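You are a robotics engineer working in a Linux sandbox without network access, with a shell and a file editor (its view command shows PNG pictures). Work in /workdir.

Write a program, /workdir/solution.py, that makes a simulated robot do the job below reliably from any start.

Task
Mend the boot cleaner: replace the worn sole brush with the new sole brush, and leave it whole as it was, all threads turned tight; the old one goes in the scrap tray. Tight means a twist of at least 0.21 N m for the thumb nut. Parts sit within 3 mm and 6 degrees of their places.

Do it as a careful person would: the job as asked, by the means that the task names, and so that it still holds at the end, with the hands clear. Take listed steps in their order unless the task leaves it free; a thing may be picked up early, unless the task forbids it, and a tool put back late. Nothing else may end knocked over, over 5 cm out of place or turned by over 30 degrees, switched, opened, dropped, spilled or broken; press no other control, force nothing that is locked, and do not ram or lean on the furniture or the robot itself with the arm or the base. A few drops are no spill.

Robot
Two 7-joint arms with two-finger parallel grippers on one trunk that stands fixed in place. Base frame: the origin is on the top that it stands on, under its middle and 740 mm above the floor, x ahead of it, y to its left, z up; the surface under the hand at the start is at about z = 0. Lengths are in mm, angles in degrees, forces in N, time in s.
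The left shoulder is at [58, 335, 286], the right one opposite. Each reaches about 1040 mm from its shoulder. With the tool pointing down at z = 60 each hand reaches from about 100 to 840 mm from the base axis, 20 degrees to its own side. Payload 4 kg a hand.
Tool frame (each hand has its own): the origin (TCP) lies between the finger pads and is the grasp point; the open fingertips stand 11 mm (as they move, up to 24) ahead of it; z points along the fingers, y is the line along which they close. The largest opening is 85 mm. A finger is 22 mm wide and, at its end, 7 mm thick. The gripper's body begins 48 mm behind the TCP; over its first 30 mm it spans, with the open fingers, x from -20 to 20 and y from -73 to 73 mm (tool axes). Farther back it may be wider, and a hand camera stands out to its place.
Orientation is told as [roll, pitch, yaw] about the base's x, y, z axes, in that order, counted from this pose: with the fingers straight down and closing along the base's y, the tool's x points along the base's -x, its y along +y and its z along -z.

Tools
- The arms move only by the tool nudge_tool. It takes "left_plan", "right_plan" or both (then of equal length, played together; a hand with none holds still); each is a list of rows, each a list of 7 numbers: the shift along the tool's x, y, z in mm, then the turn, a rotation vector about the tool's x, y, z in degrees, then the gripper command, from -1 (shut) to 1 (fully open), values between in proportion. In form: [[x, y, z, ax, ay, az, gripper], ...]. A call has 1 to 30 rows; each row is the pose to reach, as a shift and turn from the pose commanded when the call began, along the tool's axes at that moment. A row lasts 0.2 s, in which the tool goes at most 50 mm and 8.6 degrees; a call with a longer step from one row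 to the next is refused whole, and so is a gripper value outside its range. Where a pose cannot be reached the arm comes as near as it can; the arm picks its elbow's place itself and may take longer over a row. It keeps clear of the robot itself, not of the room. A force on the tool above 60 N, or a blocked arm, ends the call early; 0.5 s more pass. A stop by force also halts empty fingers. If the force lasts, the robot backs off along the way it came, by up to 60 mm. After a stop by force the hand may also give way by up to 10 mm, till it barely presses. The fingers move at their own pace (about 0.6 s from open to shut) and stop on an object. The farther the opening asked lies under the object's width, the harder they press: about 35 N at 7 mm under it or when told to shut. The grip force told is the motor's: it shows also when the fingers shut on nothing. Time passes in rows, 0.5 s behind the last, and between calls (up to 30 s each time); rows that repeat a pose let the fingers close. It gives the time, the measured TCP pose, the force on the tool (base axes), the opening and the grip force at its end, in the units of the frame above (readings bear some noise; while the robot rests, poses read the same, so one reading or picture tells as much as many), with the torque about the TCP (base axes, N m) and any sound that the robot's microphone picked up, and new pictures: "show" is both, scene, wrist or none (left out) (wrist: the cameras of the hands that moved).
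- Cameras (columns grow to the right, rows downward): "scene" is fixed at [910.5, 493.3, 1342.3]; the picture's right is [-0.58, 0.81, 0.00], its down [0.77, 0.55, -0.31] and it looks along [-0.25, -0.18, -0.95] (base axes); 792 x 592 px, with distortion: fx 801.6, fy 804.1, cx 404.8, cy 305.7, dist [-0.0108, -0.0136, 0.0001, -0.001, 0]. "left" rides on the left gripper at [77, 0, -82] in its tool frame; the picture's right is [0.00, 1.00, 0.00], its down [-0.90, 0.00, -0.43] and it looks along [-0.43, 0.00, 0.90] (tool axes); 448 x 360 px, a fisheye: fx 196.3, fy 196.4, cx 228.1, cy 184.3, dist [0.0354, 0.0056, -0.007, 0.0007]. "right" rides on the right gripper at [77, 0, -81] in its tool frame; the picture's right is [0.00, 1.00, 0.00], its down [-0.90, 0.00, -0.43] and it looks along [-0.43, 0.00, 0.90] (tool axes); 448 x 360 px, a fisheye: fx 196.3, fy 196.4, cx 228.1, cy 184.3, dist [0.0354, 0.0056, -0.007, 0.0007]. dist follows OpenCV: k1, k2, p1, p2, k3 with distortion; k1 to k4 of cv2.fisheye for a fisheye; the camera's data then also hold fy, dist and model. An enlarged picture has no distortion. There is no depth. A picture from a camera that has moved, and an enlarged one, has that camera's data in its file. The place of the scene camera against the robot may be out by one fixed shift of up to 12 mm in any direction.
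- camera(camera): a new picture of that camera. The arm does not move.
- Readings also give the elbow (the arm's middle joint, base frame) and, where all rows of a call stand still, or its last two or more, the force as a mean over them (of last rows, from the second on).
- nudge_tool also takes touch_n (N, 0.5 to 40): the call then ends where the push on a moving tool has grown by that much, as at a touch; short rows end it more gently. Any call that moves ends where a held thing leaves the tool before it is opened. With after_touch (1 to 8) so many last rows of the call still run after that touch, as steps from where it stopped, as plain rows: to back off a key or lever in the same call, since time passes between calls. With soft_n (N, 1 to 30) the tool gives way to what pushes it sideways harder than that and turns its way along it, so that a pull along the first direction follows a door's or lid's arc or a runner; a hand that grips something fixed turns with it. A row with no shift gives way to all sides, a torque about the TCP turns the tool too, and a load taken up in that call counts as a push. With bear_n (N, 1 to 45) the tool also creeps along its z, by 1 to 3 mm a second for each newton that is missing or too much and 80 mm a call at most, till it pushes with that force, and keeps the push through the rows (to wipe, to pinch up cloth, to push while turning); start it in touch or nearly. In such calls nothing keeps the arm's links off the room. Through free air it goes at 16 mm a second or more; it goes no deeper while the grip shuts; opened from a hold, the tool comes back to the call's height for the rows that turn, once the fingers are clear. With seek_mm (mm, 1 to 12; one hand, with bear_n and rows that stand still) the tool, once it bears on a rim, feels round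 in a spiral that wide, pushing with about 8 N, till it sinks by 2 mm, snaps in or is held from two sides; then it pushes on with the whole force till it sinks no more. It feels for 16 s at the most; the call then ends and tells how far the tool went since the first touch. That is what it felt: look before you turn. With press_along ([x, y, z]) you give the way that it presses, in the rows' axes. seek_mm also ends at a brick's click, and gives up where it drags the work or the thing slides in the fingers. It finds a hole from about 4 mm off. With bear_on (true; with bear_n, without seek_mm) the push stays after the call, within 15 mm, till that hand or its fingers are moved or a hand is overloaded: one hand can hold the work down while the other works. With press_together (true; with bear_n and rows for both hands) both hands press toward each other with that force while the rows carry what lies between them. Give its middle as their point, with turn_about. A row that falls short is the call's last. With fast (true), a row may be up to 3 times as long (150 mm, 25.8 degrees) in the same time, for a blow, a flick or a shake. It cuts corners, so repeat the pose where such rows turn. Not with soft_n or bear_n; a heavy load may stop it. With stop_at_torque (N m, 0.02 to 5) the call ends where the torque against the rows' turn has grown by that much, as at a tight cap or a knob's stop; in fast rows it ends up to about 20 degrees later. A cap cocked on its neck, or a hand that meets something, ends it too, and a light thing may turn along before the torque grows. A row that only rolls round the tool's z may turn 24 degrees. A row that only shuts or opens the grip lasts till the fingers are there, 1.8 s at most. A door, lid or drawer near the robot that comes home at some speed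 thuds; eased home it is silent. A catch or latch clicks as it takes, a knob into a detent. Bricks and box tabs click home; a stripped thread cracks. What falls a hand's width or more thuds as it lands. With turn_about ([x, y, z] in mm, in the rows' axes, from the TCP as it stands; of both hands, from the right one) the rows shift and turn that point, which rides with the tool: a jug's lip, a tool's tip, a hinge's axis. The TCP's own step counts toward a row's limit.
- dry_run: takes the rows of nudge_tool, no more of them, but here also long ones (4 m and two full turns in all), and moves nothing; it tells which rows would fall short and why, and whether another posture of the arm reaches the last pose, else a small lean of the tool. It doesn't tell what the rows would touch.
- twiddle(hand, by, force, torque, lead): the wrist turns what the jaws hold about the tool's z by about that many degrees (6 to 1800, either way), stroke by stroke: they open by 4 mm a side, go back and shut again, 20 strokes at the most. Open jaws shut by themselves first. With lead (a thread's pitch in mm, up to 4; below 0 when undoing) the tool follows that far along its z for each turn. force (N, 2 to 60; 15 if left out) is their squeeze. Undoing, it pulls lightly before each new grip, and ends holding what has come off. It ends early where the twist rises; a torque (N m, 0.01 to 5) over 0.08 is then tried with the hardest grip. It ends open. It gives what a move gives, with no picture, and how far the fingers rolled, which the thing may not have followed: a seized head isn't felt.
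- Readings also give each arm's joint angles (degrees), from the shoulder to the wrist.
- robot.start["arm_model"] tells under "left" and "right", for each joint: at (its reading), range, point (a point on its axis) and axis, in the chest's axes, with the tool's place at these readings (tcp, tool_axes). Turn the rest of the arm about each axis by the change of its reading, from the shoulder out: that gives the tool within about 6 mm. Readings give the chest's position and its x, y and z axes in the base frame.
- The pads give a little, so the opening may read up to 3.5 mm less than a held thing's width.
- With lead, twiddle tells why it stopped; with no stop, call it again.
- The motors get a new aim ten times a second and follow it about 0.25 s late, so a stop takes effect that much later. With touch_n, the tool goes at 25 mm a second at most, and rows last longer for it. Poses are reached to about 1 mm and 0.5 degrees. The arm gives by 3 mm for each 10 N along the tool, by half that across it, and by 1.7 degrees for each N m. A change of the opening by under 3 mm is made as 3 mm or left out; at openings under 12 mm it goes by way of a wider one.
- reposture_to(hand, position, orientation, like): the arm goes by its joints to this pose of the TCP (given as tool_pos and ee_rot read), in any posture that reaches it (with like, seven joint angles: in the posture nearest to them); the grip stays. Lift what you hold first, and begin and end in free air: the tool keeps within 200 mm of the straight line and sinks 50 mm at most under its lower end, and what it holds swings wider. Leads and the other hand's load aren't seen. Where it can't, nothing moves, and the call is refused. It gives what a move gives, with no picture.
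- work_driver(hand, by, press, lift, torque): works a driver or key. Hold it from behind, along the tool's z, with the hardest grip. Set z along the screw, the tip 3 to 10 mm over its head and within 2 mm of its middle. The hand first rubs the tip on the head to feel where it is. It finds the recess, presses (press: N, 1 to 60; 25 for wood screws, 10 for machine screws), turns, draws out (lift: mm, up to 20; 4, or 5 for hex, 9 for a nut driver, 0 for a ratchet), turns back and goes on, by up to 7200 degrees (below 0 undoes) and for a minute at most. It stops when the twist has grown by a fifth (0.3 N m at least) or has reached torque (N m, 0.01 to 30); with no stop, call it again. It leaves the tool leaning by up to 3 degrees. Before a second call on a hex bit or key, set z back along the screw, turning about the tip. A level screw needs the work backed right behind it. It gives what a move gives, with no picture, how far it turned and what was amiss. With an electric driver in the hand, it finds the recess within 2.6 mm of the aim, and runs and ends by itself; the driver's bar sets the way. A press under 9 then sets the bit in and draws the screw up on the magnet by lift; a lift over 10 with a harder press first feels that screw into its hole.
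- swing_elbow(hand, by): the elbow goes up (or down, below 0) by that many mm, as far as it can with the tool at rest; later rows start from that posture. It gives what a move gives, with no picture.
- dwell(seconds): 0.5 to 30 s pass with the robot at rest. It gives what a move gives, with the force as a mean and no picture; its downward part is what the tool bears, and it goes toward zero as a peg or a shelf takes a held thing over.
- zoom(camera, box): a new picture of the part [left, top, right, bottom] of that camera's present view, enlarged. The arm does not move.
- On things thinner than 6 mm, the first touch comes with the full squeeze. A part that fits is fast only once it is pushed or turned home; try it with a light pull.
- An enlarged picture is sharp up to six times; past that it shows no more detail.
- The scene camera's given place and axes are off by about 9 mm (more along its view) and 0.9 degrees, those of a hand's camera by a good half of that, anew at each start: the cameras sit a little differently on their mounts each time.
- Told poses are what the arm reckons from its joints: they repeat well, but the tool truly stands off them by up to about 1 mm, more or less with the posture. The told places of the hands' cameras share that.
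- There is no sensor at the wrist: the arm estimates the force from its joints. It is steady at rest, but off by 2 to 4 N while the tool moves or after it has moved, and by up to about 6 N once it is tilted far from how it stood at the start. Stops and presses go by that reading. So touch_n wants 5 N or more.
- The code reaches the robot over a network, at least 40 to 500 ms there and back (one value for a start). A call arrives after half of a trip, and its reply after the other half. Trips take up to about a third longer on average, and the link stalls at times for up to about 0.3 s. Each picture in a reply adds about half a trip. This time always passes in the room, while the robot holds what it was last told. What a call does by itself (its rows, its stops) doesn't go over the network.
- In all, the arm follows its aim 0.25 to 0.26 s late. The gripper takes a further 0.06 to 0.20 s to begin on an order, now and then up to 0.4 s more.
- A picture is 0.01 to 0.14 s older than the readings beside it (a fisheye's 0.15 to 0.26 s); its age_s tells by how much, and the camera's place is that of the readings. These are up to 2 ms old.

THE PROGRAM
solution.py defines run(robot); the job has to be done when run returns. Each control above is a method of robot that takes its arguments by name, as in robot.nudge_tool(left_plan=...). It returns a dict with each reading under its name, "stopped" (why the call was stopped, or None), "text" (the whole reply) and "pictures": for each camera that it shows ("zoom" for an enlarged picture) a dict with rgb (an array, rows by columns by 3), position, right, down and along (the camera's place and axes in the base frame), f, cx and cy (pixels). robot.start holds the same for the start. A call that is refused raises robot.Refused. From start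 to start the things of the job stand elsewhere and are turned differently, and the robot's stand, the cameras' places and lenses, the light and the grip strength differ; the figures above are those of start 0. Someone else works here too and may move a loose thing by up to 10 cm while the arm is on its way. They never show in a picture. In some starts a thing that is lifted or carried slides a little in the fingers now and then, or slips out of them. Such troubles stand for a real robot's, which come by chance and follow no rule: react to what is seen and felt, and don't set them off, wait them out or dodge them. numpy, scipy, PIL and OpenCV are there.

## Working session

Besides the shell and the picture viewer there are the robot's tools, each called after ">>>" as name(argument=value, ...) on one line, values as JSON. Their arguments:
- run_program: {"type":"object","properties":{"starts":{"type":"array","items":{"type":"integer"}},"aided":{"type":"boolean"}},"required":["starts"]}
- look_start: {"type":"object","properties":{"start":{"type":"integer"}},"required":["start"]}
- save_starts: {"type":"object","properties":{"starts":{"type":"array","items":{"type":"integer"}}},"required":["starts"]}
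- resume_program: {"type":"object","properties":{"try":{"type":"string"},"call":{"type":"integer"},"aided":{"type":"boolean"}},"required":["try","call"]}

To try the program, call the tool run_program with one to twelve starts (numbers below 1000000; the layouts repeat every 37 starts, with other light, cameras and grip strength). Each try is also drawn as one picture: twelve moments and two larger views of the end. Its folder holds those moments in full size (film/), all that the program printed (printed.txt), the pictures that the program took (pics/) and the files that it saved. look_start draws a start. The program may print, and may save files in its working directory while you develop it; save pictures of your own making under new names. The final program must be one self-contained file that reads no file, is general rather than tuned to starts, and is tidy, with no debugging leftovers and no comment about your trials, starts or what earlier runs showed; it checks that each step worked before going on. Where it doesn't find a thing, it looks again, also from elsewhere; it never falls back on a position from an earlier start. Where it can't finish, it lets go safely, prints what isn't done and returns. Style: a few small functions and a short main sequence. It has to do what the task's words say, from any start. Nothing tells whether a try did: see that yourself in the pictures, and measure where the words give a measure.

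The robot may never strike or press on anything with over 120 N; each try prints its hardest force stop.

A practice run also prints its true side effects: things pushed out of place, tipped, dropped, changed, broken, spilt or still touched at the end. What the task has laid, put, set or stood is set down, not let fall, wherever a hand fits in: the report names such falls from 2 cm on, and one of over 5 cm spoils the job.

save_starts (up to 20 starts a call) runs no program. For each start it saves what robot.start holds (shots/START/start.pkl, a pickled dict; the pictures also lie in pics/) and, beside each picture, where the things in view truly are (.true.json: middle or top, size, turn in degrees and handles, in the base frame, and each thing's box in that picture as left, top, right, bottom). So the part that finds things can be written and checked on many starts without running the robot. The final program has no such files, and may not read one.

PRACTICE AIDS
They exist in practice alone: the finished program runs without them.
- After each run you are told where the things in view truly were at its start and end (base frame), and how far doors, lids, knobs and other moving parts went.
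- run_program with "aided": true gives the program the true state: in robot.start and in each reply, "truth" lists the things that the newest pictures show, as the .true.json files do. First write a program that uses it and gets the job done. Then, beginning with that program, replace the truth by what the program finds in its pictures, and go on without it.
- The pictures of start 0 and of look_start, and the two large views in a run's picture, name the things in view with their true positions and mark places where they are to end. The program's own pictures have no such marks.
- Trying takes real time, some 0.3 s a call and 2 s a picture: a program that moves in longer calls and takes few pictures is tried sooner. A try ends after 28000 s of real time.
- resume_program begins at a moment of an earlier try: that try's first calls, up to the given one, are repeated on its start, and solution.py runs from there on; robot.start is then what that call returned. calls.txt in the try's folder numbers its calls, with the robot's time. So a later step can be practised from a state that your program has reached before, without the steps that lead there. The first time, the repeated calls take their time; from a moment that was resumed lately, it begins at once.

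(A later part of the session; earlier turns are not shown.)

>>> run_program(starts=[8,7,9,13,4,16], aided=true)

```text
start 8: the program ran to its end; ended at 1085 s after 383 calls; force stops 0; side effects: none; picture: runs/018_start8/film.png
truly, at the start (base frame, mm): boot cleaner base middle [232.0, -233.0, 62.0], turned 93.0 degrees; keeper frame middle [232.0, -233.0, 42.0], turned 93.0 degrees; new sole brush middle [242.0, 28.0, 20.0], turned 60.0 degrees; side brush middle [236.0, -321.0, 71.0], turned 93.0 degrees; side brush middle [228.0, -144.0, 71.0], turned -87.0 degrees; thumb nut middle [236.0, -332.0, 117.0], turned 93.0 degrees; thumb nut middle [228.0, -133.0, 117.0], turned 93.0 degrees; worn sole brush middle [232.0, -233.0, 34.0], turned 93.0 degrees; scrap top [225.0, -530.0, 4.0], turned 90.0 degrees; scrap tray middle [225.0, -530.0, 15.0], turned 90.0 degrees
truly, at the end (base frame, mm): boot cleaner base middle [232.0, -233.0, 62.0], turned 92.0 degrees; keeper frame middle [232.0, -233.0, 42.0], turned 93.0 degrees; new sole brush middle [232.0, -233.0, 34.0], turned 92.0 degrees; side brush middle [237.0, -321.0, 71.0], turned 92.0 degrees; side brush middle [229.0, -145.0, 71.0], turned -87.0 degrees; thumb nut middle [236.0, -332.0, 117.0], turned 76.0 degrees; thumb nut middle [228.0, -133.0, 117.0], turned 80.0 degrees; worn sole brush middle [226.0, -529.0, 24.0], turned 90.0 degrees; scrap top [225.0, -530.0, 4.0], turned 90.0 degrees; scrap tray middle [225.0, -530.0, 15.0], turned 90.0 degrees
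>> seat new sole brush [ 0.5 -0.7  0.   0.   0.   0.3] 0.52
>> seat keeper frame [ 0.2  0.2  0.   0.   0.  -0. ] 1.0
>> seat side brush [-0.6 -0.7  0.   0.   0.   0.4] 0.97
>> seat side brush [-1.7 -0.3  0.   0.   0.   0.1] 0.82
>> seat thumb nut [-0.4 -0.9  0.   0.   0.   0. ] 1.0
>> seat thumb nut [-1.7  0.3  0.   0.   0.   0. ] 0.94
>> The boot cleaner is mended.
calls 383 time 1084.7 cpu 18

start 7: the program ran to its end; ended at 1082 s after 408 calls; force stops 0; side effects: none; picture: runs/018_start7/film.png
truly, at the start (base frame, mm): boot cleaner base middle [487.0, 78.0, 62.0], turned -175.0 degrees; keeper frame middle [487.0, 78.0, 42.0], turned -175.0 degrees; new sole brush middle [182.0, 249.0, 20.0], turned -101.0 degrees; side brush middle [575.0, 86.0, 71.0], turned -175.0 degrees; side brush middle [399.0, 71.0, 71.0], turned 5.0 degrees; thumb nut middle [587.0, 87.0, 117.0], turned -175.0 degrees; thumb nut middle [388.0, 70.0, 117.0], turned -175.0 degrees; worn sole brush middle [487.0, 78.0, 34.0], turned -175.0 degrees; scrap top [780.0, 275.0, 4.0], turned 180.0 degrees; leaflet middle [491.0, -186.0, 133.0], turned -174.0 degrees
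truly, at the end (base frame, mm): boot cleaner base middle [487.0, 79.0, 62.0], turned -175.0 degrees; keeper frame middle [487.0, 79.0, 42.0], turned -175.0 degrees; new sole brush middle [488.0, 79.0, 34.0], turned -175.0 degrees; side brush middle [576.0, 87.0, 71.0], turned -175.0 degrees; side brush middle [400.0, 71.0, 71.0], turned 5.0 degrees; thumb nut middle [587.0, 87.0, 117.0], turned 168.0 degrees; thumb nut middle [388.0, 70.0, 117.0], turned 170.0 degrees; worn sole brush middle [780.0, 273.0, 24.0], turned -180.0 degrees; scrap top [780.0, 275.0, 4.0], turned 180.0 degrees; leaflet middle [491.0, -186.0, 133.0], turned -174.0 degrees; scrap tray middle [780.0, 275.0, 15.0], turned 180.0 degrees
>> seat new sole brush [ 0.1 -0.   0.   0.   0.  -0. ] 0.76
>> seat keeper frame [-1.2 -1.3  0.   0.   0.   0. ] 1.0
>> seat side brush [-0.3  0.9  0.   0.   0.  -0.3] 0.83
>> the side brush did not come down on its place; trying again
>> seat side brush [-2.  -0.1  0.   0.   0.  -0. ] 0.85
>> seat thumb nut [-0.3 -1.1  0.   0.   0.  -0. ] 1.0
>> seat thumb nut [-1.2  0.7  0.   0.   0.  -0. ] 0.78
>> The boot cleaner is mended.
calls 408 time 1082.0 cpu 20

start 9: the program ran to its end; ended at 1039 s after 355 calls; force stops 0; side effects: none; picture: runs/018_start9/film.png
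truly, at the start (base frame, mm): boot cleaner base middle [210.0, 40.0, 62.0], turned 22.0 degrees; keeper frame middle [210.0, 40.0, 42.0], turned 22.0 degrees; new sole brush middle [326.0, 284.0, 20.0], turned -134.0 degrees; side brush middle [128.0, 7.0, 71.0], turned 22.0 degrees; side brush middle [292.0, 73.0, 71.0], turned -158.0 degrees; thumb nut middle [118.0, 2.0, 117.0], turned 22.0 degrees; thumb nut middle [303.0, 77.0, 117.0], turned 22.0 degrees; worn sole brush middle [210.0, 40.0, 34.0], turned 22.0 degrees; scrap top [375.0, -280.0, 4.0], turned 90.0 degrees; scrap tray middle [375.0, -280.0, 15.0], turned 90.0 degrees
truly, at the end (base frame, mm): boot cleaner base middle [210.0, 40.0, 62.0], turned 22.0 degrees; keeper frame middle [209.0, 39.0, 42.0], turned 22.0 degrees; new sole brush middle [210.0, 40.0, 34.0], turned -158.0 degrees; side brush middle [129.0, 6.0, 71.0], turned 21.0 degrees; side brush middle [292.0, 73.0, 71.0], turned -158.0 degrees; thumb nut middle [117.0, 2.0, 117.0], turned 9.0 degrees; thumb nut middle [303.0, 78.0, 117.0], turned 5.0 degrees; worn sole brush middle [376.0, -281.0, 24.0], turned 90.0 degrees; scrap top [375.0, -280.0, 4.0], turned 90.0 degrees; scrap tray middle [375.0, -280.0, 15.0], turned 90.0 degrees
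>> the keeper frame does not come free; trying again
>> seat new sole brush [-0.3 -0.3  0.   0.   0.   0.1] 0.56
>> seat keeper frame [-1.1 -0.4  0.   0.   0.   0.4] 0.97
>> seat side brush [-1.1 -0.3  0.   0.   0.  -0.7] 0.76
>> seat side brush [-1.5  1.   0.   0.   0.  -0.8] 0.86
>> seat thumb nut [ 0.9 -0.2  0.   0.   0.   0. ] 0.99
>> seat thumb nut [-1.9  0.1  0.   0.   0.   0. ] 0.8
>> The boot cleaner is mended.
calls 355 time 1038.8 cpu 18

start 13: the program ran to its end; ended at 1026 s after 391 calls; force stops 0; side effects: none; picture: runs/018_start13/film.png
truly, at the start (base frame, mm): boot cleaner base middle [202.0, -31.0, 62.0], turned 81.0 degrees; keeper frame middle [202.0, -31.0, 42.0], turned 81.0 degrees; new sole brush middle [253.0, 225.0, 20.0], turned 102.0 degrees; side brush middle [188.0, -118.0, 71.0], turned 81.0 degrees; side brush middle [217.0, 56.0, 71.0], turned -99.0 degrees; thumb nut middle [186.0, -129.0, 117.0], turned 81.0 degrees; thumb nut middle [219.0, 68.0, 117.0], turned 81.0 degrees; worn sole brush middle [202.0, -31.0, 34.0], turned 81.0 degrees; scrap top [225.0, -330.0, 4.0], turned 90.0 degrees; scrap tray middle [225.0, -330.0, 15.0], turned 90.0 degrees
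truly, at the end (base frame, mm): boot cleaner base middle [202.0, -31.0, 62.0], turned 80.0 degrees; keeper frame middle [202.0, -32.0, 42.0], turned 80.0 degrees; new sole brush middle [203.0, -31.0, 34.0], turned 80.0 degrees; side brush middle [187.0, -118.0, 71.0], turned 81.0 degrees; side brush middle [217.0, 56.0, 71.0], turned -100.0 degrees; thumb nut middle [186.0, -129.0, 117.0], turned 82.0 degrees; thumb nut middle [219.0, 68.0, 117.0], turned 62.0 degrees; worn sole brush middle [226.0, -331.0, 24.0], turned 90.0 degrees; scrap top [225.0, -332.0, 4.0], turned 90.0 degrees
>> the fingers met something on their way to the new sole brush; trying again
>> seat new sole brush [-0.3 -1.   0.   0.   0.  -0.3] 0.57
>> seat keeper frame [-0.4 -0.4  0.   0.   0.  -0. ] 0.84
>> seat side brush [-2.   0.5  0.   0.   0.   0.2] 0.83
>> seat side brush [-0.3  0.9  0.   0.   0.  -0.4] 0.8
>> seat thumb nut [-3.  0.  0.  0.  0. -0.] 1.0
>> seat thumb nut [-0.1  0.5  0.   0.   0.  -0. ] 0.81
>> The boot cleaner is mended.
calls 391 time 1025.5 cpu 18

start 4: the program ran to its end; ended at 689 s after 266 calls; force stops 0; side effects: bs side0 on the floor; picture: runs/018_start4/film.png
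truly, at the start (base frame, mm): boot cleaner base middle [209.0, 5.0, 62.0], turned 59.0 degrees; keeper frame middle [209.0, 5.0, 42.0], turned 59.0 degrees; new sole brush middle [242.0, 315.0, 20.0], turned 64.0 degrees; side brush middle [164.0, -71.0, 71.0], turned 59.0 degrees; side brush middle [254.0, 81.0, 71.0], turned -121.0 degrees; thumb nut middle [158.0, -81.0, 117.0], turned 59.0 degrees; thumb nut middle [260.0, 91.0, 117.0], turned 59.0 degrees; worn sole brush middle [209.0, 5.0, 34.0], turned 59.0 degrees; scrap top [275.0, -280.0, 4.0], turned 90.0 degrees; scrap tray middle [275.0, -280.0, 15.0], turned 90.0 degrees
truly, at the end (base frame, mm): boot cleaner base middle [209.0, 5.0, 62.0], turned 59.0 degrees; keeper frame middle [209.0, 6.0, 42.0], turned 59.0 degrees; new sole brush middle [209.0, 5.0, 34.0], turned 59.0 degrees; side brush middle [914.0, -399.0, -715.0], turned 98.0 degrees; side brush middle [332.0, -91.0, 38.0], turned -91.0 degrees; thumb nut middle [116.0, 91.0, 8.0], turned 84.0 degrees; thumb nut middle [347.0, -5.0, 8.0], turned 58.0 degrees; worn sole brush middle [275.0, -279.0, 24.0], turned 90.0 degrees; scrap top [275.0, -280.0, 4.0], turned 90.0 degrees
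>> seat new sole brush [-0.2  0.7  0.   0.   0.  -0.2] 0.5
>> seat keeper frame [0.1 1.1 0.  0.  0.  0. ] 0.93
>> the side brush slipped from the fingers; trying again
>> Stopped: the side brush is not to be found. Not done: put in the side brush, put in the side brush, put on the thumb nut, put on the thumb nut.
calls 266 time 689.3 cpu 18

start 16: the program ran to its end; ended at 1087 s after 367 calls; force stops 0; side effects: none; picture: runs/018_start16/film.png
truly, at the start (base frame, mm): boot cleaner base middle [546.0, 73.0, 62.0], turned -163.0 degrees; keeper frame middle [546.0, 73.0, 42.0], turned -163.0 degrees; new sole brush middle [279.0, 309.0, 20.0], turned 131.0 degrees; side brush middle [630.0, 99.0, 71.0], turned -163.0 degrees; side brush middle [461.0, 48.0, 71.0], turned 17.0 degrees; thumb nut middle [641.0, 102.0, 117.0], turned -163.0 degrees; thumb nut middle [450.0, 44.0, 117.0], turned -163.0 degrees; worn sole brush middle [546.0, 73.0, 34.0], turned -163.0 degrees; scrap top [600.0, 283.0, 4.0], turned -3.0 degrees; scrap tray middle [600.0, 283.0, 15.0], turned -3.0 degrees; leaflet middle [581.0, -262.0, 133.0], turned 179.0 degrees
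truly, at the end (base frame, mm): boot cleaner base middle [546.0, 74.0, 62.0], turned -163.0 degrees; keeper frame middle [546.0, 74.0, 42.0], turned 17.0 degrees; new sole brush middle [546.0, 74.0, 34.0], turned 17.0 degrees; side brush middle [630.0, 99.0, 71.0], turned -163.0 degrees; side brush middle [461.0, 49.0, 71.0], turned 17.0 degrees; thumb nut middle [641.0, 103.0, 117.0], turned -167.0 degrees; thumb nut middle [450.0, 45.0, 117.0], turned 177.0 degrees; worn sole brush middle [599.0, 282.0, 24.0], turned 178.0 degrees; scrap top [600.0, 283.0, 4.0], turned -3.0 degrees; scrap tray middle [600.0, 283.0, 15.0], turned -3.0 degrees; leaflet middle [581.0, -262.0, 133.0], turned 179.0 degrees
>> seat new sole brush [ 0.1 -0.1  0.   0.   0.  -0. ] 0.6
>> seat keeper frame [ 0.2 -0.5  0.   0.   0.  -0.2] 1.0
>> seat side brush [-0.5 -0.1  0.   0.   0.   0.6] 1.0
>> seat side brush [-1.5  1.5  0.   0.   0.  -0.1] 0.84
>> seat thumb nut [-1.3 -0.9  0.   0.   0.  -0. ] 0.93
>> seat thumb nut [-1.1  1.   0.   0.   0.   0. ] 0.72
>> The boot cleaner is mended.
calls 367 time 1087.2 cpu 19
```

```bash
cd /workdir; ls; ls src dev runs | head -100; wc -l src/*.py
```

```text
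__pycache__
dev
pics
runs
shots
solution.py
src
start0
dev:
build.py
cam.py
events.py
hook.py
lg.sh
lib0.py
lib1.py
mkset.py
mont.py
off.py
plans.py
replay.py
sec.sh
t12.py
tune.py
why.sh

runs:
002_start0
003_start0
004_start0
005_start0
007_start0
008_start0
008_start37
009_start0
009_start1
009_start13
009_start14
009_start17
009_start18
009_start2
009_start22
009_start4
009_start7
009_start8
009_start9
010_start0
010_start1
010_start18
010_start2
010_start37
010_start9
011_start0
011_start18
011_start2
011_start37
012_start0
012_start18
013_start0
014_start0
015_start0
015_start18
015_start2
016_start1
016_start37
016_start8
016_start9
017_start10
017_start17
017_start59
017_start7
017_start8
017_start9
018_start13
018_start16
018_start4
018_start7
018_start8
018_start9

src:
a_geometry.py
b_shapes.py
c_vision.py
d_table.py
e_arm.py
f_job.py
   96 src/a_geometry.py
  100 src/b_shapes.py
  170 src/c_vision.py
   76 src/d_table.py
  162 src/e_arm.py
  443 src/f_job.py
 1047 total
```

```bash
cd /workdir; cat src/a_geometry.py src/b_shapes.py
```

```text
"""Mends the boot cleaner: takes it apart, swaps the sole brush and builds it up again.

Poses are 4x4 matrices in the base frame, in mm. A hand's pose has its origin at the TCP, z up
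the wrist, y along the fingers' travel and the camera on its -x side. A part's pose has its
origin in the middle of its underside.
"""
from itertools import product

import cv2
import numpy as np
from numpy.linalg import inv, norm
from scipy import ndimage
from scipy.optimize import least_squares
from scipy.spatial.transform import Rotation


class Unfinished(Exception):
    """The job cannot go on."""


class Setback(Unfinished):
    """A step failed in a way that another attempt may mend."""


class Slip(Setback):
    """The load has left the fingers."""


# ---------------------------------------------------------------- poses

def pose(x=0.0, y=0.0, z=0.0, yaw=0.0, pitch=0.0, roll=0.0):
    T = np.eye(4)
    T[:3, :3] = Rotation.from_euler("xyz", [roll, pitch, yaw], degrees=True).as_matrix()
    T[:3, 3] = x, y, z
    return T


def step(d):
    """The pose of a shift and a rotation vector in degrees."""
    T = pose(*d[:3])
    T[:3, :3] = Rotation.from_rotvec(d[3:], degrees=True).as_matrix()
    return T


def step_between(A, B):
    D = inv(A) @ B
    return np.r_[D[:3, 3], Rotation.from_matrix(D[:3, :3]).as_rotvec(degrees=True)]


def apply(T, points):
    return np.asarray(points, float) @ T[:3, :3].T + T[:3, 3]


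def wrap(angle):
    return (angle + 180) % 360 - 180


def bearing(v):
    return np.degrees(np.arctan2(v[1], v[0]))


def yaw_of(T):
    return bearing(T[:2, 0])


def tilt_of(T):
    return np.degrees(np.arccos(np.clip(T[2, 2], -1, 1)))


def raised(T, dz):
    return pose(z=dz) @ T


def at_height(T, z):
    return raised(T, z - T[2, 3])


def levelled(T):
    return pose(*T[:3, 3], yaw_of(T))


def apart(A, B):
    return norm(A[:2, 3] - B[:2, 3])


def grid(xs, ys):
    return np.stack(np.meshgrid(xs, ys, indexing="ij"), -1).reshape(-1, 2)


def span(reach, pitch):
    return np.arange(-int(reach / pitch), int(reach / pitch) + 1) * pitch


def square(reach, pitch):
    return grid(span(reach, pitch), span(reach, pitch))


# ---------------------------------------------------------------- the parts' shapes

class Outline:
    """The rim of an upright prism with round corners, as points with outward normals.

    cue names the colour in which the inside stands out from what lies round it.
    """

    def __init__(self, length, width, radius, bottom, top, cue, x=0.0, count=80):
        t = (np.arange(count) + 0.5) / count
        a, b, arc = length / 2 - radius, width / 2 - radius, np.pi / 2 * radius
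        ends = np.cumsum([0] + [2 * b, arc, 2 * a, arc] * 2)
        knots = np.repeat([[a, -b], [a, b], [-a, b], [-a, -b], [a, -b]], 2, axis=0)[1:]
        angle = np.interp(t * ends[-1], ends, np.repeat(np.arange(5), 2)[:-1] * np.pi / 2)
        self.normals = np.c_[np.cos(angle), np.sin(angle), 0 * t]
        core = [np.interp(t * ends[-1], ends, knots[:, k]) for k in (0, 1)]
        self.points = np.c_[core[0] + x, core[1], 0 * t + top] + radius * self.normals
        self.drop, self.cue = top - bottom, cue

    def silhouette(self, eye):
        """The rim seen from eye (part frame): the bottom one where the side shows."""
        facing = ((eye[..., None, :] - self.points) * self.normals).sum(-1) > 0
        return self.points - facing[..., None] * [0, 0, self.drop]


def block(length, width, bottom, top, x=0.0, y=0.0):
    return np.array([[x - length / 2, y - width / 2, bottom], [x + length / 2, y + width / 2, top]])


def underside(blocks, pitch=15):
    """Points spread over the blocks' bottom faces."""
    faces = [grid(*(np.linspace(a, b, 2 + int((b - a) / pitch)) for a, b in box.T[:2])) for box in blocks]
    return np.concatenate([np.c_[face, np.full(len(face), box[0, 2])] for face, box in zip(faces, blocks)])


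def hand_blocks(opening):
    """The room that a hand takes: fingers, links, body, camera and wrist."""
    tip = np.interp(opening, [30, 50, 72, 85], [24, 21, 16, 11])
    jaws = [part for side in (1, -1) for part in (
        block(22, 10, -tip, 40, y=side * (opening / 2 + 5)),
        block(38, 28, 30 - tip, 80, y=side * (opening / 2 + 14)))]
    return jaws + [block(70, 80, 60, 150), block(130, 110, 150, 300)]


CAMERA = block(40, 50, 68, 110, x=-77)


class Shape:
    """What a thing looks like (outlines), the room it takes (blocks) and how it is gripped."""

    def __init__(self, outlines, blocks, symmetry=180, width=0.0, grip_height=0.0, grip_shifts=(0,)):
        self.outlines, self.blocks, self.width = outlines, blocks, width
        self.turns = [pose(yaw=yaw) for yaw in range(0, 360, symmetry)]
        self.symmetry, self.round = symmetry, symmetry < 90
        self.grips = [pose(yaw=yaw) @ pose(x, 0, grip_height)
                      for x in grip_shifts for yaw in range(0, 360, min(symmetry, 180))]
        low, high = np.min(blocks, axis=(0, 1)), np.max(blocks, axis=(0, 1))
        self.length, self.height = high[0] - low[0], high[2]
        self.corners = np.c_[np.repeat(grid(*np.c_[low, high][:2]), 2, axis=0), [0, high[2]] * 4]

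    def yaws(self, reach, pitch):
        return [pose(yaw=yaw) for yaw in span(0 if self.round else reach, pitch)]


POST_X, POST_TOP, THREAD_START, SHOULDER_TOP, POCKET_TOP, PITCH = 100.0, 123.0, 117.0, 109.0, 19.0, 1.25
BASE = Shape([Outline(270, 140, 20, 1, 10.8, "green", count=160)],
             [block(262, 132, 0, 14), block(8, 8, 14, POST_TOP, POST_X), block(8, 8, 14, POST_TOP, -POST_X)])
TRAY = Shape([Outline(220, 110, 10, 0, 30, "red")], [block(214, 104, 0, 30)])
NEW_BRUSH, WORN_BRUSH = (
    Shape([Outline(170.2, 50.2, 0.5, 0, 15.6, cue, count=320)], [block(170, 50, 0, 16), block(130, 46, 16, 41)],
          width=50, grip_height=25, grip_shifts=(15, 26)) for cue in ("warm", "any"))
FRAME = Shape([Outline(244.3, 72.3, 0.5, 4, 4, "any", count=160), Outline(142, 44.6, 0.5, 3, 4, "any"),
               Outline(9, 9, 4.5, 4, 4, "any", POST_X, 20), Outline(9, 9, 4.5, 4, 4, "any", -POST_X, 20)],
              [block(244, 72, 0, 4), block(122, 6, 4, 24, y=34), block(122, 6, 4, 24, y=-34)],
              width=72, grip_height=25, grip_shifts=(0, 25))
SIDE_BRUSH = Shape([Outline(29.5, 49.4, 1, 1, 75, "warm"), Outline(9.8, 9.8, 4.9, 75, 75, "dark", count=24)],
                   [block(30, 50, 0, 75), block(26, 46, 22, 72, x=28)], 360, width=50, grip_height=66)
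NUT = Shape([Outline(28.7, 28.7, 14.35, 5.7, 16, "warm", count=60), Outline(9.5, 9.5, 4.75, 16.3, 16.3, "dark", count=24)],
            [block(24, 24, 0, 16)], 30, width=30, grip_height=27)


class Thing:
    """A thing on the table or, while it is seated, on the cleaner's base."""

    def __init__(self, name, shape, base=None, seat=None, seated=False):
        self.name, self.shape, self.base, self.seat, self.seated = name, shape, base, seat, seated
        self.loose_pose = self.spot = None

    @property
    def pose(self):
        return self.base.pose @ self.seat if self.seated and self.base.pose is not None else self.loose_pose

    @pose.setter
    def pose(self, T):
        self.loose_pose, self.seated = T, False

    @property
    def solids(self):
        return [] if self.pose is None else [(self.pose, box) for box in self.shape.blocks]
```

```bash
cd /workdir; cat src/c_vision.py src/d_table.py
```

```text
# ---------------------------------------------------------------- vision

CUES = {"green": [-0.5, 1, -0.5], "warm": [0.5, 0, -0.5], "red": [0.5, -0.5, 0], "dark": [-0.17] * 3}
FULL_CONTRAST = 0.12


class View:
    """A picture and the pose of its camera, corrected by the error of the camera's mount."""

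    def __init__(self, picture, mount=np.eye(4)):
        self.lens = picture
        self.told = pose(*picture["position"])
        axes = np.c_[picture["right"], picture["down"], picture["along"]]
        self.told[:3, :3] = Rotation.from_matrix(axes).as_matrix()
        self.pose, self.solids = self.told @ mount, []
        self.colours = np.log(cv2.GaussianBlur(picture["rgb"].astype(np.float32), (0, 0), 0.7) + 25)

    def project(self, points):
        x, y, z = np.moveaxis(apply(inv(self.pose), points), -1, 0)
        model, k = self.lens.get("model"), self.lens.get("dist")
        if model == "fisheye":
            r = np.hypot(x, y) + 1e-9
            t = np.arctan2(r, z)
            scale = np.where(t < 1.1, t * np.polyval([*k[::-1], 1], t * t), 9) / r
        else:
            scale = 1 / np.maximum(z, 1e-3)
            if model == "radial":
                scale = scale * np.polyval([k[1], k[0], 1], np.minimum((x * x + y * y) * scale ** 2, 2))
        f, fy = self.lens["f"], self.lens.get("fy", self.lens["f"])
        return np.stack([self.lens["cx"] + f * x * scale, self.lens["cy"] + fy * y * scale], -1)

    def sample(self, pixels):
        """Log colours at pixels; NaN outside the picture."""
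        flat = np.clip(pixels, -9, 9999).astype(np.float32).reshape(-1, pixels.shape[-2], 2)
        parts = [cv2.remap(self.colours, flat[i:i + 30000], None, cv2.INTER_LINEAR, borderValue=(np.nan,) * 3)
                 for i in range(0, len(flat), 30000)]
        return np.concatenate(parts).reshape(*pixels.shape[:-1], 3)


def contrast(inside, outside, cue):
    change = np.nan_to_num(inside - outside)
    if cue == "any":
        return 0.5 * norm(change, axis=-1)
    return change @ np.float32(CUES[cue])


def hidden(eye, points, solids):
    """Which points lie behind one of the solids, each a (pose, block) pair."""
    behind = np.zeros(len(points), bool)
    for T, box in solids:
        start, ray = apply(inv(T), eye), (points - eye) @ T[:3, :3]
        cuts = (box[:, None] - start) / np.where(np.abs(ray) < 1e-9, 1e-9, ray)
        enter, leave = cuts.min(0).max(1), cuts.max(0).min(1)
        behind |= (enter < leave) & (leave > 0) & ((1 - enter) * norm(ray, axis=1) > 3)
    return behind


def best_match(view, shape, guess, shifts, turns, slack):
    """Tries the shape at shifts (base frame) and turns (own frame) of guess; gives the best pose and its score."""
    best, best_score = guess, -1.0
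    outlines = [o for o in shape.outlines if np.ptp(o.points[:, 0]) > 3 * slack]
    shifts = np.pad(shifts, [(0, 0), (0, 3 - shifts.shape[1])])
    for turn in turns:
        T = guess @ turn
        eyes = apply(inv(T), view.pose[:3, 3] - shifts)
        scores = []
        for outline in outlines:
            some = slice(None, None, 2 if slack < 2.5 else 4)
            rim = apply(T, outline.silhouette(eyes)[:, some]) + shifts[:, None]
            out = slack * outline.normals[some] @ T[:3, :3].T
            gain = contrast(view.sample(view.project(rim - out)), view.sample(view.project(rim + out)), outline.cue)
            scores.append(np.tanh(gain / FULL_CONTRAST))
        score = np.concatenate(scores, axis=1).mean(1)
        if score.max() > best_score:
            best, best_score = pose(*shifts[score.argmax()]) @ T, score.max()
    return best, best_score


def search(view, shape, guess, shifts):
    """The best match of the shape, turned in any way, at shifts of guess that lie about a slack apart."""
    slack = slack_for(shape)
    T, _ = best_match(view, shape, guess, shifts, shape.yaws(shape.symmetry / 2, 12), 0.7 * slack)
    return best_match(view, shape, T, square(1.5 * slack, slack / 4), shape.yaws(10, 2.5), slack / 4)


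def slack_for(shape):
    return np.clip(shape.length / 8, 5, 14)


def find_edges(view, shape, T, reach, solids):
    """Seeks the picture's edge within reach mm of each visible point of the shape's outlines.

    Gives the points (part frame), their edges' pixels and normals, the mm per pixel there and
    how many points were in sight.
    """
    eye, found, in_sight = view.pose[:3, 3], [], 0
    solids = solids + view.solids + [(T, box) for box in shape.blocks]
    for outline in shape.outlines:
        local = outline.silhouette(apply(inv(T), eye))
        rim, out = apply(T, local), outline.normals @ T[:3, :3].T
        pixel = view.project(rim)
        along = view.project(rim + 0.1 * np.cross(out, T[:3, 2])) - pixel
        along /= norm(along, axis=1, keepdims=True) + 1e-12
        across = along[:, ::-1] * [1, -1]
        across *= np.sign(((view.project(rim + 0.1 * out) - pixel) * across).sum(1))[:, None]
        grain = ((rim - eye) @ view.pose[:3, 2]) / view.lens["f"]
        half = max(2.5, reach / max(np.median(grain), 0.05))
        offsets = span(half + 1.5, 0.5)
        lines = pixel[:, None] + offsets[:, None] * across[:, None]
        profile = np.mean([view.sample(lines + k * along[:, None]) for k in (-1.5, 0, 1.5)], axis=0)
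        gain = contrast(profile[:, :-4], profile[:, 4:], outline.cue)
        offsets = offsets[2:-2]
        peaks = (gain[:, 1:-1] >= gain[:, :-2]) & (gain[:, 1:-1] > gain[:, 2:])
        i = 1 + (peaks * gain[:, 1:-1] * np.exp(-0.5 * (offsets[1:-1] / half) ** 2)).argmax(1)
        a, b, c = (gain[np.arange(len(i)), i + k] for k in (-1, 0, 1))
        offset = offsets[i] + 0.25 * (c - a) / np.maximum(2 * b - a - c, 1e-6)
        seen = np.isfinite(profile).all((1, 2)) & ~hidden(eye, rim, solids)
        good = seen & (b > FULL_CONTRAST / 4) & (b >= a) & (b >= c)
        in_sight += seen.sum()
        found.append(np.c_[local, pixel + offset[:, None] * across, across, grain][good])
    return np.concatenate(found), in_sight


def misfit(view, T, edges):
    """How many pixels each edge lies off the outline."""
    return ((view.project(apply(T, edges[:, :3])) - edges[:, 3:5]) * edges[:, 5:7]).sum(1)


FLAT = np.array([30, 30, 0, 0, 0, 20])
LEVEL = np.array([30, 30, 10, 0, 0, 20])
HELD = np.array([30, 30, 10, 0, 10, 20])
FREE = np.array([30, 30, 10, 10, 10, 20])


def refine(views, shape, T, freedom, solids, reaches=(3, 1.5, 0.8)):
    """Fits the outlines to the views' edges; gives the pose and the share of them that match."""
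    freedom = freedom * [1, 1, 1, 1, 1, not shape.round]
    for reach in reaches:
        edges, in_sight = zip(*(find_edges(view, shape, T, reach, solids) for view in views))
        if sum(map(len, edges)) < 15:
            return T, 0.0

        def errors(d):
            return np.concatenate([misfit(v, T @ step(d * freedom), e) for v, e in zip(views, edges)] + [d])
        fit = least_squares(errors, np.zeros(6), loss="cauchy", f_scale=max(0.7, reach), max_nfev=25)
        T = T @ step(fit.x * freedom)
    grain = np.concatenate(edges)[:, 7]
    close = np.abs(fit.fun[:-6]) < np.maximum(1.0, 0.6 / grain)
    return T, close.sum() / max(sum(in_sight), 40)


def calibrate(views, T, solids):
    """Fits the mount's error and the base's pose to views of the base from several hand poses."""
    mount, spread = inv(views[0].told) @ views[0].pose, np.array([5, 5, 5, 1, 1, 1])

    def place(x):
        for view in views:
            view.pose = view.told @ mount @ step(x[:6] * spread)
        return T @ step(x[6:] * FLAT)
    own = [refine([v], BASE, best_match(v, BASE, T, square(24, 3), BASE.yaws(4, 2), 3)[0], FREE, solids)[0]
           for v in views]
    edges = [find_edges(view, BASE, fitted, 1, solids)[0] for view, fitted in zip(views, own)]

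    def errors(x):
        base = place(x)
        return np.concatenate([misfit(v, base, e) * e[:, 7] for v, e in zip(views, edges)] + [x])
    x = least_squares(errors, np.zeros(12), loss="soft_l1", f_scale=0.5).x
    return mount @ step(x[:6] * spread), place(x), np.median(np.abs(errors(x)))


# ---------------------------------------------------------------- the table

CELL, TALL = 5.0, 290.0
CORNER, CELLS = np.array([-400.0, -850.0]), (320, 340)
FEET = {"left": np.array([60.0, 330.0]), "right": np.array([60.0, -330.0])}
MAST = np.array([-55.0, 0.0])
TRUNK = [(pose(*foot), block(96, 96, 0, 340)) for foot in FEET.values()] + [
    (pose(), block(130, 96, 0, 110, x=-17)), (pose(*MAST), block(44, 44, 0, 900))]


def cell_of(points):
    cells = np.clip(np.round((points[..., :2] - CORNER) / CELL).astype(int), 0, np.subtract(CELLS, 1))
    return cells[..., 0], cells[..., 1]


def relief(solids):
    """The height of the solids over each cell."""
    heights = np.zeros(CELLS, np.float32)
    for T, box in sorted(solids, key=lambda solid: solid[0][2, 3] + solid[1][1, 2]):
        corners = apply(T, np.c_[grid(*box.T[:2]), np.full(4, box[1, 2])])
        cv2.fillConvexPoly(heights, cv2.convexHull(np.int32(cell_of(corners)[::-1]).T.copy()), corners[:, 2].max())
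    return heights


def between_edges(steps, occupied):
    """Which lines of cells may be table and which surely are, given the long straight steps along them."""
    lines, used, edges = np.arange(len(steps)), np.flatnonzero(occupied), np.flatnonzero(steps > 300 / CELL)
    ends = np.array([edges[edges < used[0]].max(initial=0), edges[edges > used[-1]].min(initial=len(steps))])
    sure = np.where(np.abs(ends - used[[0, -1]]) < 200 / CELL, ends, used[[0, -1]])
    return [(lines > first) & (lines < last) for first, last in (ends, sure)]


class Table:
    """Where the top looks bare, where it is firm (well inside its edges) and where something unknown stands."""

    def __init__(self):
        self.bare = self.firm = np.zeros(CELLS, bool)
        self.tall = ~self.bare

    def chart(self, views, solids):
        points = np.c_[CORNER + CELL * grid(*map(np.arange, CELLS)), np.zeros(np.prod(CELLS))]
        occupied = relief(solids) > 0
        nearby = ndimage.binary_dilation(occupied, iterations=12) & ~ndimage.binary_dilation(occupied, iterations=4)
        bare, foreign, steps = np.zeros(CELLS), np.zeros(CELLS), [0, 0]
        for view in views:
            colours = view.sample(view.project(points).reshape(*CELLS, 2))
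            colours[hidden(view.pose[:3, 3], points, solids + view.solids).reshape(CELLS)] = np.nan
            change = cv2.blur(np.nan_to_num(colours - np.nanmedian(colours[nearby], axis=0), nan=9), (3, 3))
            light = change.mean(2)
            seen, tint = light < 0.8, norm(change - light[..., None], axis=2)
            like = (tint < 0.04) & (np.abs(light) < 0.5)
            bare, foreign = bare + like, foreign + (seen & ~like)
            for axis in (0, 1):
                ahead, behind = np.roll(change, 2, axis), np.roll(change, -2, axis)
                jump = norm(ahead - behind, axis=2) + 3 * (ahead - behind).std(axis=2)
                edge = (jump > 0.15) & (jump < 3) & (np.roll(like, 3, axis) | np.roll(like, -3, axis))
                runs = ndimage.binary_opening(edge, np.ones((1, 20) if axis == 0 else (20, 1)))
                steps[axis] = np.maximum(steps[axis], runs.sum(1 - axis))
        core = ndimage.binary_erosion(occupied, iterations=3)
        maybe, sure = map(np.outer, *(between_edges(steps[axis], core.any(1 - axis)) for axis in (0, 1)))
        self.bare = maybe & ndimage.binary_opening(bare > foreign, iterations=3)
        self.firm = ndimage.binary_erosion(sure, iterations=6)
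        self.tall = maybe & ndimage.binary_opening((bare <= foreign) & (foreign > 0), iterations=5)

    def heights(self, solids, margin=10):
        size = 1 + 2 * round(margin / CELL)
        return cv2.dilate(np.maximum(relief(solids), np.float32(TALL) * self.tall), np.ones((size, size), np.uint8))

    def room(self, solids):
        """How far each cell lies from the next one that is not bare."""
        return CELL * ndimage.distance_transform_edt(self.bare & (relief(solids) == 0))


def headroom(heights, points):
    return (points[..., 2] - heights[cell_of(points)]).min(-1)
```

```bash
cd /workdir; cat src/e_arm.py
```

```text
# ---------------------------------------------------------------- an arm

HAND_TO_TOOL, CAMERA_PLACE = np.array([-1, 1, -1] * 2), [-77, 0, 81.7]
WRIST, SHOULDER, NEAREST, FARTHEST, MAX_ROLL, ELBOW_ROOM = 309.5, 286.0, 250.0, 733.0, 140.0, 155.0


class Arm:
    """Moves one hand, keeps the pose last commanded (aim) and takes that hand's pictures."""

    def __init__(self, robot, side):
        self.robot, self.side, self.foot, self.other_foot = robot, side, FEET[side], FEET[side] * [1, -1]
        self.reply, self.lens, self.bias = robot.start, robot.start["pictures"][side], np.zeros(3)
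        self.bias = self.lens["position"] - apply(self.pose, CAMERA_PLACE)
        self.aim, self.opening, self.camera = self.pose, 85.0, inv(self.pose) @ View(self.lens).told
        self.mount, self.calibrated, self.parked = np.eye(4), False, False
        self.load = self.hold = None

    def read(self, name):
        return self.reply[f"{self.side}_{name}"]

    @property
    def pose(self):
        """The hand's measured pose, shifted to agree with the places told of its camera."""
        return pose(*(self.read("tool_pos") + self.bias), *self.read("ee_rot")[::-1])

    def polar(self, T):
        """Radius and azimuth about the foot, height, and the roll away from a camera that points outward."""
        out = T[:2, 3] - self.foot
        return np.array([norm(out), bearing(out), T[2, 3], wrap(yaw_of(T) - bearing(out) - 180)])

    def from_polar(self, radius, azimuth, z, roll):
        return pose(*self.foot, z, azimuth) @ pose(radius, yaw=180 + roll)

    def rolled(self, T, roll):
        return self.from_polar(*self.polar(T)[:3], roll)

    def strain(self, xy, z, yaw, rise=0):
        """How awkward it is to work with an upright hand at these places and to rise from there; infinite if it cannot."""
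        out, to_mast = xy - self.foot, MAST - self.foot
        radius, roll = norm(out, axis=-1), np.abs(wrap(yaw - bearing(out.T) - 180))
        low, high = (np.hypot(radius, level + WRIST - SHOULDER) for level in (z, z + max(rise, 70)))
        past_mast = norm(np.clip(out @ to_mast / radius ** 2, 0, 1)[..., None] * out - to_mast, axis=-1)
        past_other = norm(xy - self.other_foot, axis=-1)
        margins = np.array([low - NEAREST, FARTHEST - high, past_mast - 85, past_other - ELBOW_ROOM])
        able = (margins > 0).all(0) & (roll < MAX_ROLL) & (xy[..., 0] > -30)
        return np.where(able, 0.15 * roll + np.maximum(45 - margins, 0).sum(0), np.inf)

    def ceiling(self, T):
        """The greatest height that the hand reaches at this place."""
        return SHOULDER - WRIST + np.sqrt(np.clip(FARTHEST ** 2 - self.polar(T)[0] ** 2, 0, 500 ** 2))

    def past_other_arm(self, T):
        away = T[:2, 3] - self.other_foot
        return pose(*away * max(ELBOW_ROOM / norm(away) - 1, 0)) @ T

    def within_reach(self, T):
        """The pose, moved clear of the other arm and toward or away from the foot as far as this arm needs."""
        radius, azimuth, z, roll = self.polar(self.past_other_arm(T))
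        limits = np.sqrt(np.maximum(np.square([NEAREST + 8, FARTHEST - 8]) - (z + WRIST - SHOULDER) ** 2, 200 ** 2))
        return self.from_polar(np.clip(radius, *limits), azimuth, z, np.clip(roll, -MAX_ROLL, MAX_ROLL))

    def play(self, rows, **options):
        """Runs rows of (step from the aim, opening); tells whether a touch or a twist ended them."""
        plan = [[*map(float, d * HAND_TO_TOOL), float(min(opening / 42.5 - 1, 1))] for d, opening in rows]
        self.reply = self.robot.nudge_tool(**{f"{self.side}_plan": plan}, **options)
        stopped, steps = self.reply["stopped"] or "", np.array([np.zeros(6)] + [d for d, _ in rows])
        touched = "force on the tool changed" in stopped or "torque grew" in stopped
        ends = np.linspace(steps[:-1], steps[1:], 400).reshape(-1, 6) if touched else steps[-1:]
        misses = ends - step_between(self.aim, self.pose)
        misses = norm(np.c_[misses[:, :3], wrap(misses[:, 3:])], axis=1)
        astray = misses.min() > 8 or stopped and not touched
        self.aim, self.opening = self.pose if astray else self.aim @ step(ends[misses.argmin()]), rows[-1][1]
        if part := self.load:
            part.pose = self.aim @ self.hold
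            if abs(self.read("opening") - part.shape.width) > 6:
                self.load = None
                raise Slip(f"the {part.name} slipped from the fingers")
        if astray:
            raise Setback(f"the {self.side} arm did not get where it was sent")
        return touched

    def follow(self, poses, pace=45.0, **options):
        """Goes through the poses at pace mm a row at most; tells whether it was stopped."""
        rows = [self.aim]
        for T in poses:
            last, d = rows[-1], step_between(rows[-1], T)
            count = int(max(norm(d[:3]) / pace, norm(d[3:]) / 8)) + 1
            rows += [last @ step(d * (i + 1) / count) for i in range(count)]
        return any(self.play([(step_between(self.aim, T), self.opening) for T in rows[i:i + 21]], **options)
                   for i in range(1, len(rows), 21))

    def feel(self, T, force=6.0, pace=45.0):
        """Goes straight to T unless it touches something first; tells whether it did."""
        return self.follow([T], pace, touch_n=force)

    def seek(self):
        """Bears on the rim that holds the load up and feels round for the way in."""
        still = [[0, 0, 0, 0, 0, 0, self.opening / 42.5 - 1]] * 2
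        self.reply = self.robot.nudge_tool(**{f"{self.side}_plan": still}, bear_n=10, seek_mm=4)
        self.aim = self.pose

    def set_opening(self, opening):
        self.play([(np.zeros(6), opening)])

    def rise(self, height):
        """Feels its way straight up, as far as the arm reaches."""
        self.feel(raised(self.aim, np.clip(self.ceiling(self.aim) - self.aim[2, 3], 0, height)), 15)

    def let_go(self, shape):
        self.load = None
        self.set_opening(min(shape.width + 18, 85))
        self.rise(30)

    def arc(self, goal):
        """Upright poses on the way round the foot to the goal; the wrist stays off its stop."""
        start, end = self.polar(self.aim), self.polar(goal)
        wrist = -np.sign(self.foot[1]) * self.read("joint angles")[6]
        start[3] = wrist + wrap(start[3] - wrist)
        change = end - start
        length = norm([change[0], np.radians(change[1]) * max(start[0], end[0]), change[2]])
        count = int(max(length / 42, abs(change[1] + change[3]) / 7.5)) + 1
        return [self.past_other_arm(self.from_polar(*(start + change * i / count))) for i in range(count + 1)]

    def raise_elbow(self):
        """Swings the elbow back over the line from shoulder to hand when it has drifted aside."""
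        aside = apply(inv(pose(*self.foot, 0, self.polar(self.aim)[1])), self.read("elbow"))[1]
        if abs(aside) > 100:
            self.reply = self.robot.swing_elbow(hand=self.side, by=200)

    def unwind(self):
        """Takes the arm to its plain posture at the pose where it stands."""
        try:
            self.reply = self.robot.reposture_to(
                hand=self.side, position=[*map(float, self.aim[:3, 3] - self.bias)],
                orientation=[0.0, 0.0, float(yaw_of(self.aim))], like=[0, 20, 0, 55, 0, 105, 0])
            self.aim = self.pose
        except self.robot.Refused:
            print(f"the {self.side} arm keeps its posture")

    def park(self, parked):
        """Raises the hand out of the other arm's way, or brings it back down."""
        ready = self.from_polar(360, 0, 480, 0)
        if parked != self.parked:
            self.follow(self.arc(ready) + [self.from_polar(330, 0, 660, 0) @ pose(pitch=40)] if parked else [ready])
            self.parked = parked

    def view(self, points=None):
        """A picture from the hand's camera, enlarged round the points if there are any."""
        if points is None:
            picture = self.robot.camera(camera=self.side)["pictures"][self.side]
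        else:
            whole = View(self.lens)
            whole.pose = self.pose @ self.camera @ self.mount
            pixels = np.clip(whole.project(points), [70, 14], [378, 330])
            middle, half = (pixels.max(0) + pixels.min(0)) / 2, np.maximum(np.ptp(pixels, axis=0) / 2 + 14, 38)
            box = np.clip(np.r_[middle - half, middle + half], 0, [448, 360] * 2)
            picture = self.robot.zoom(camera=self.side, box=[int(edge) for edge in box])["pictures"]["zoom"]
        view = View(picture, self.mount)
        self.aim = pose(*((view.told @ inv(self.camera)) - self.aim)[:3, 3]) @ self.aim
        view.solids = [(self.aim, box) for box in hand_blocks(self.read("opening"))]
        return view
```

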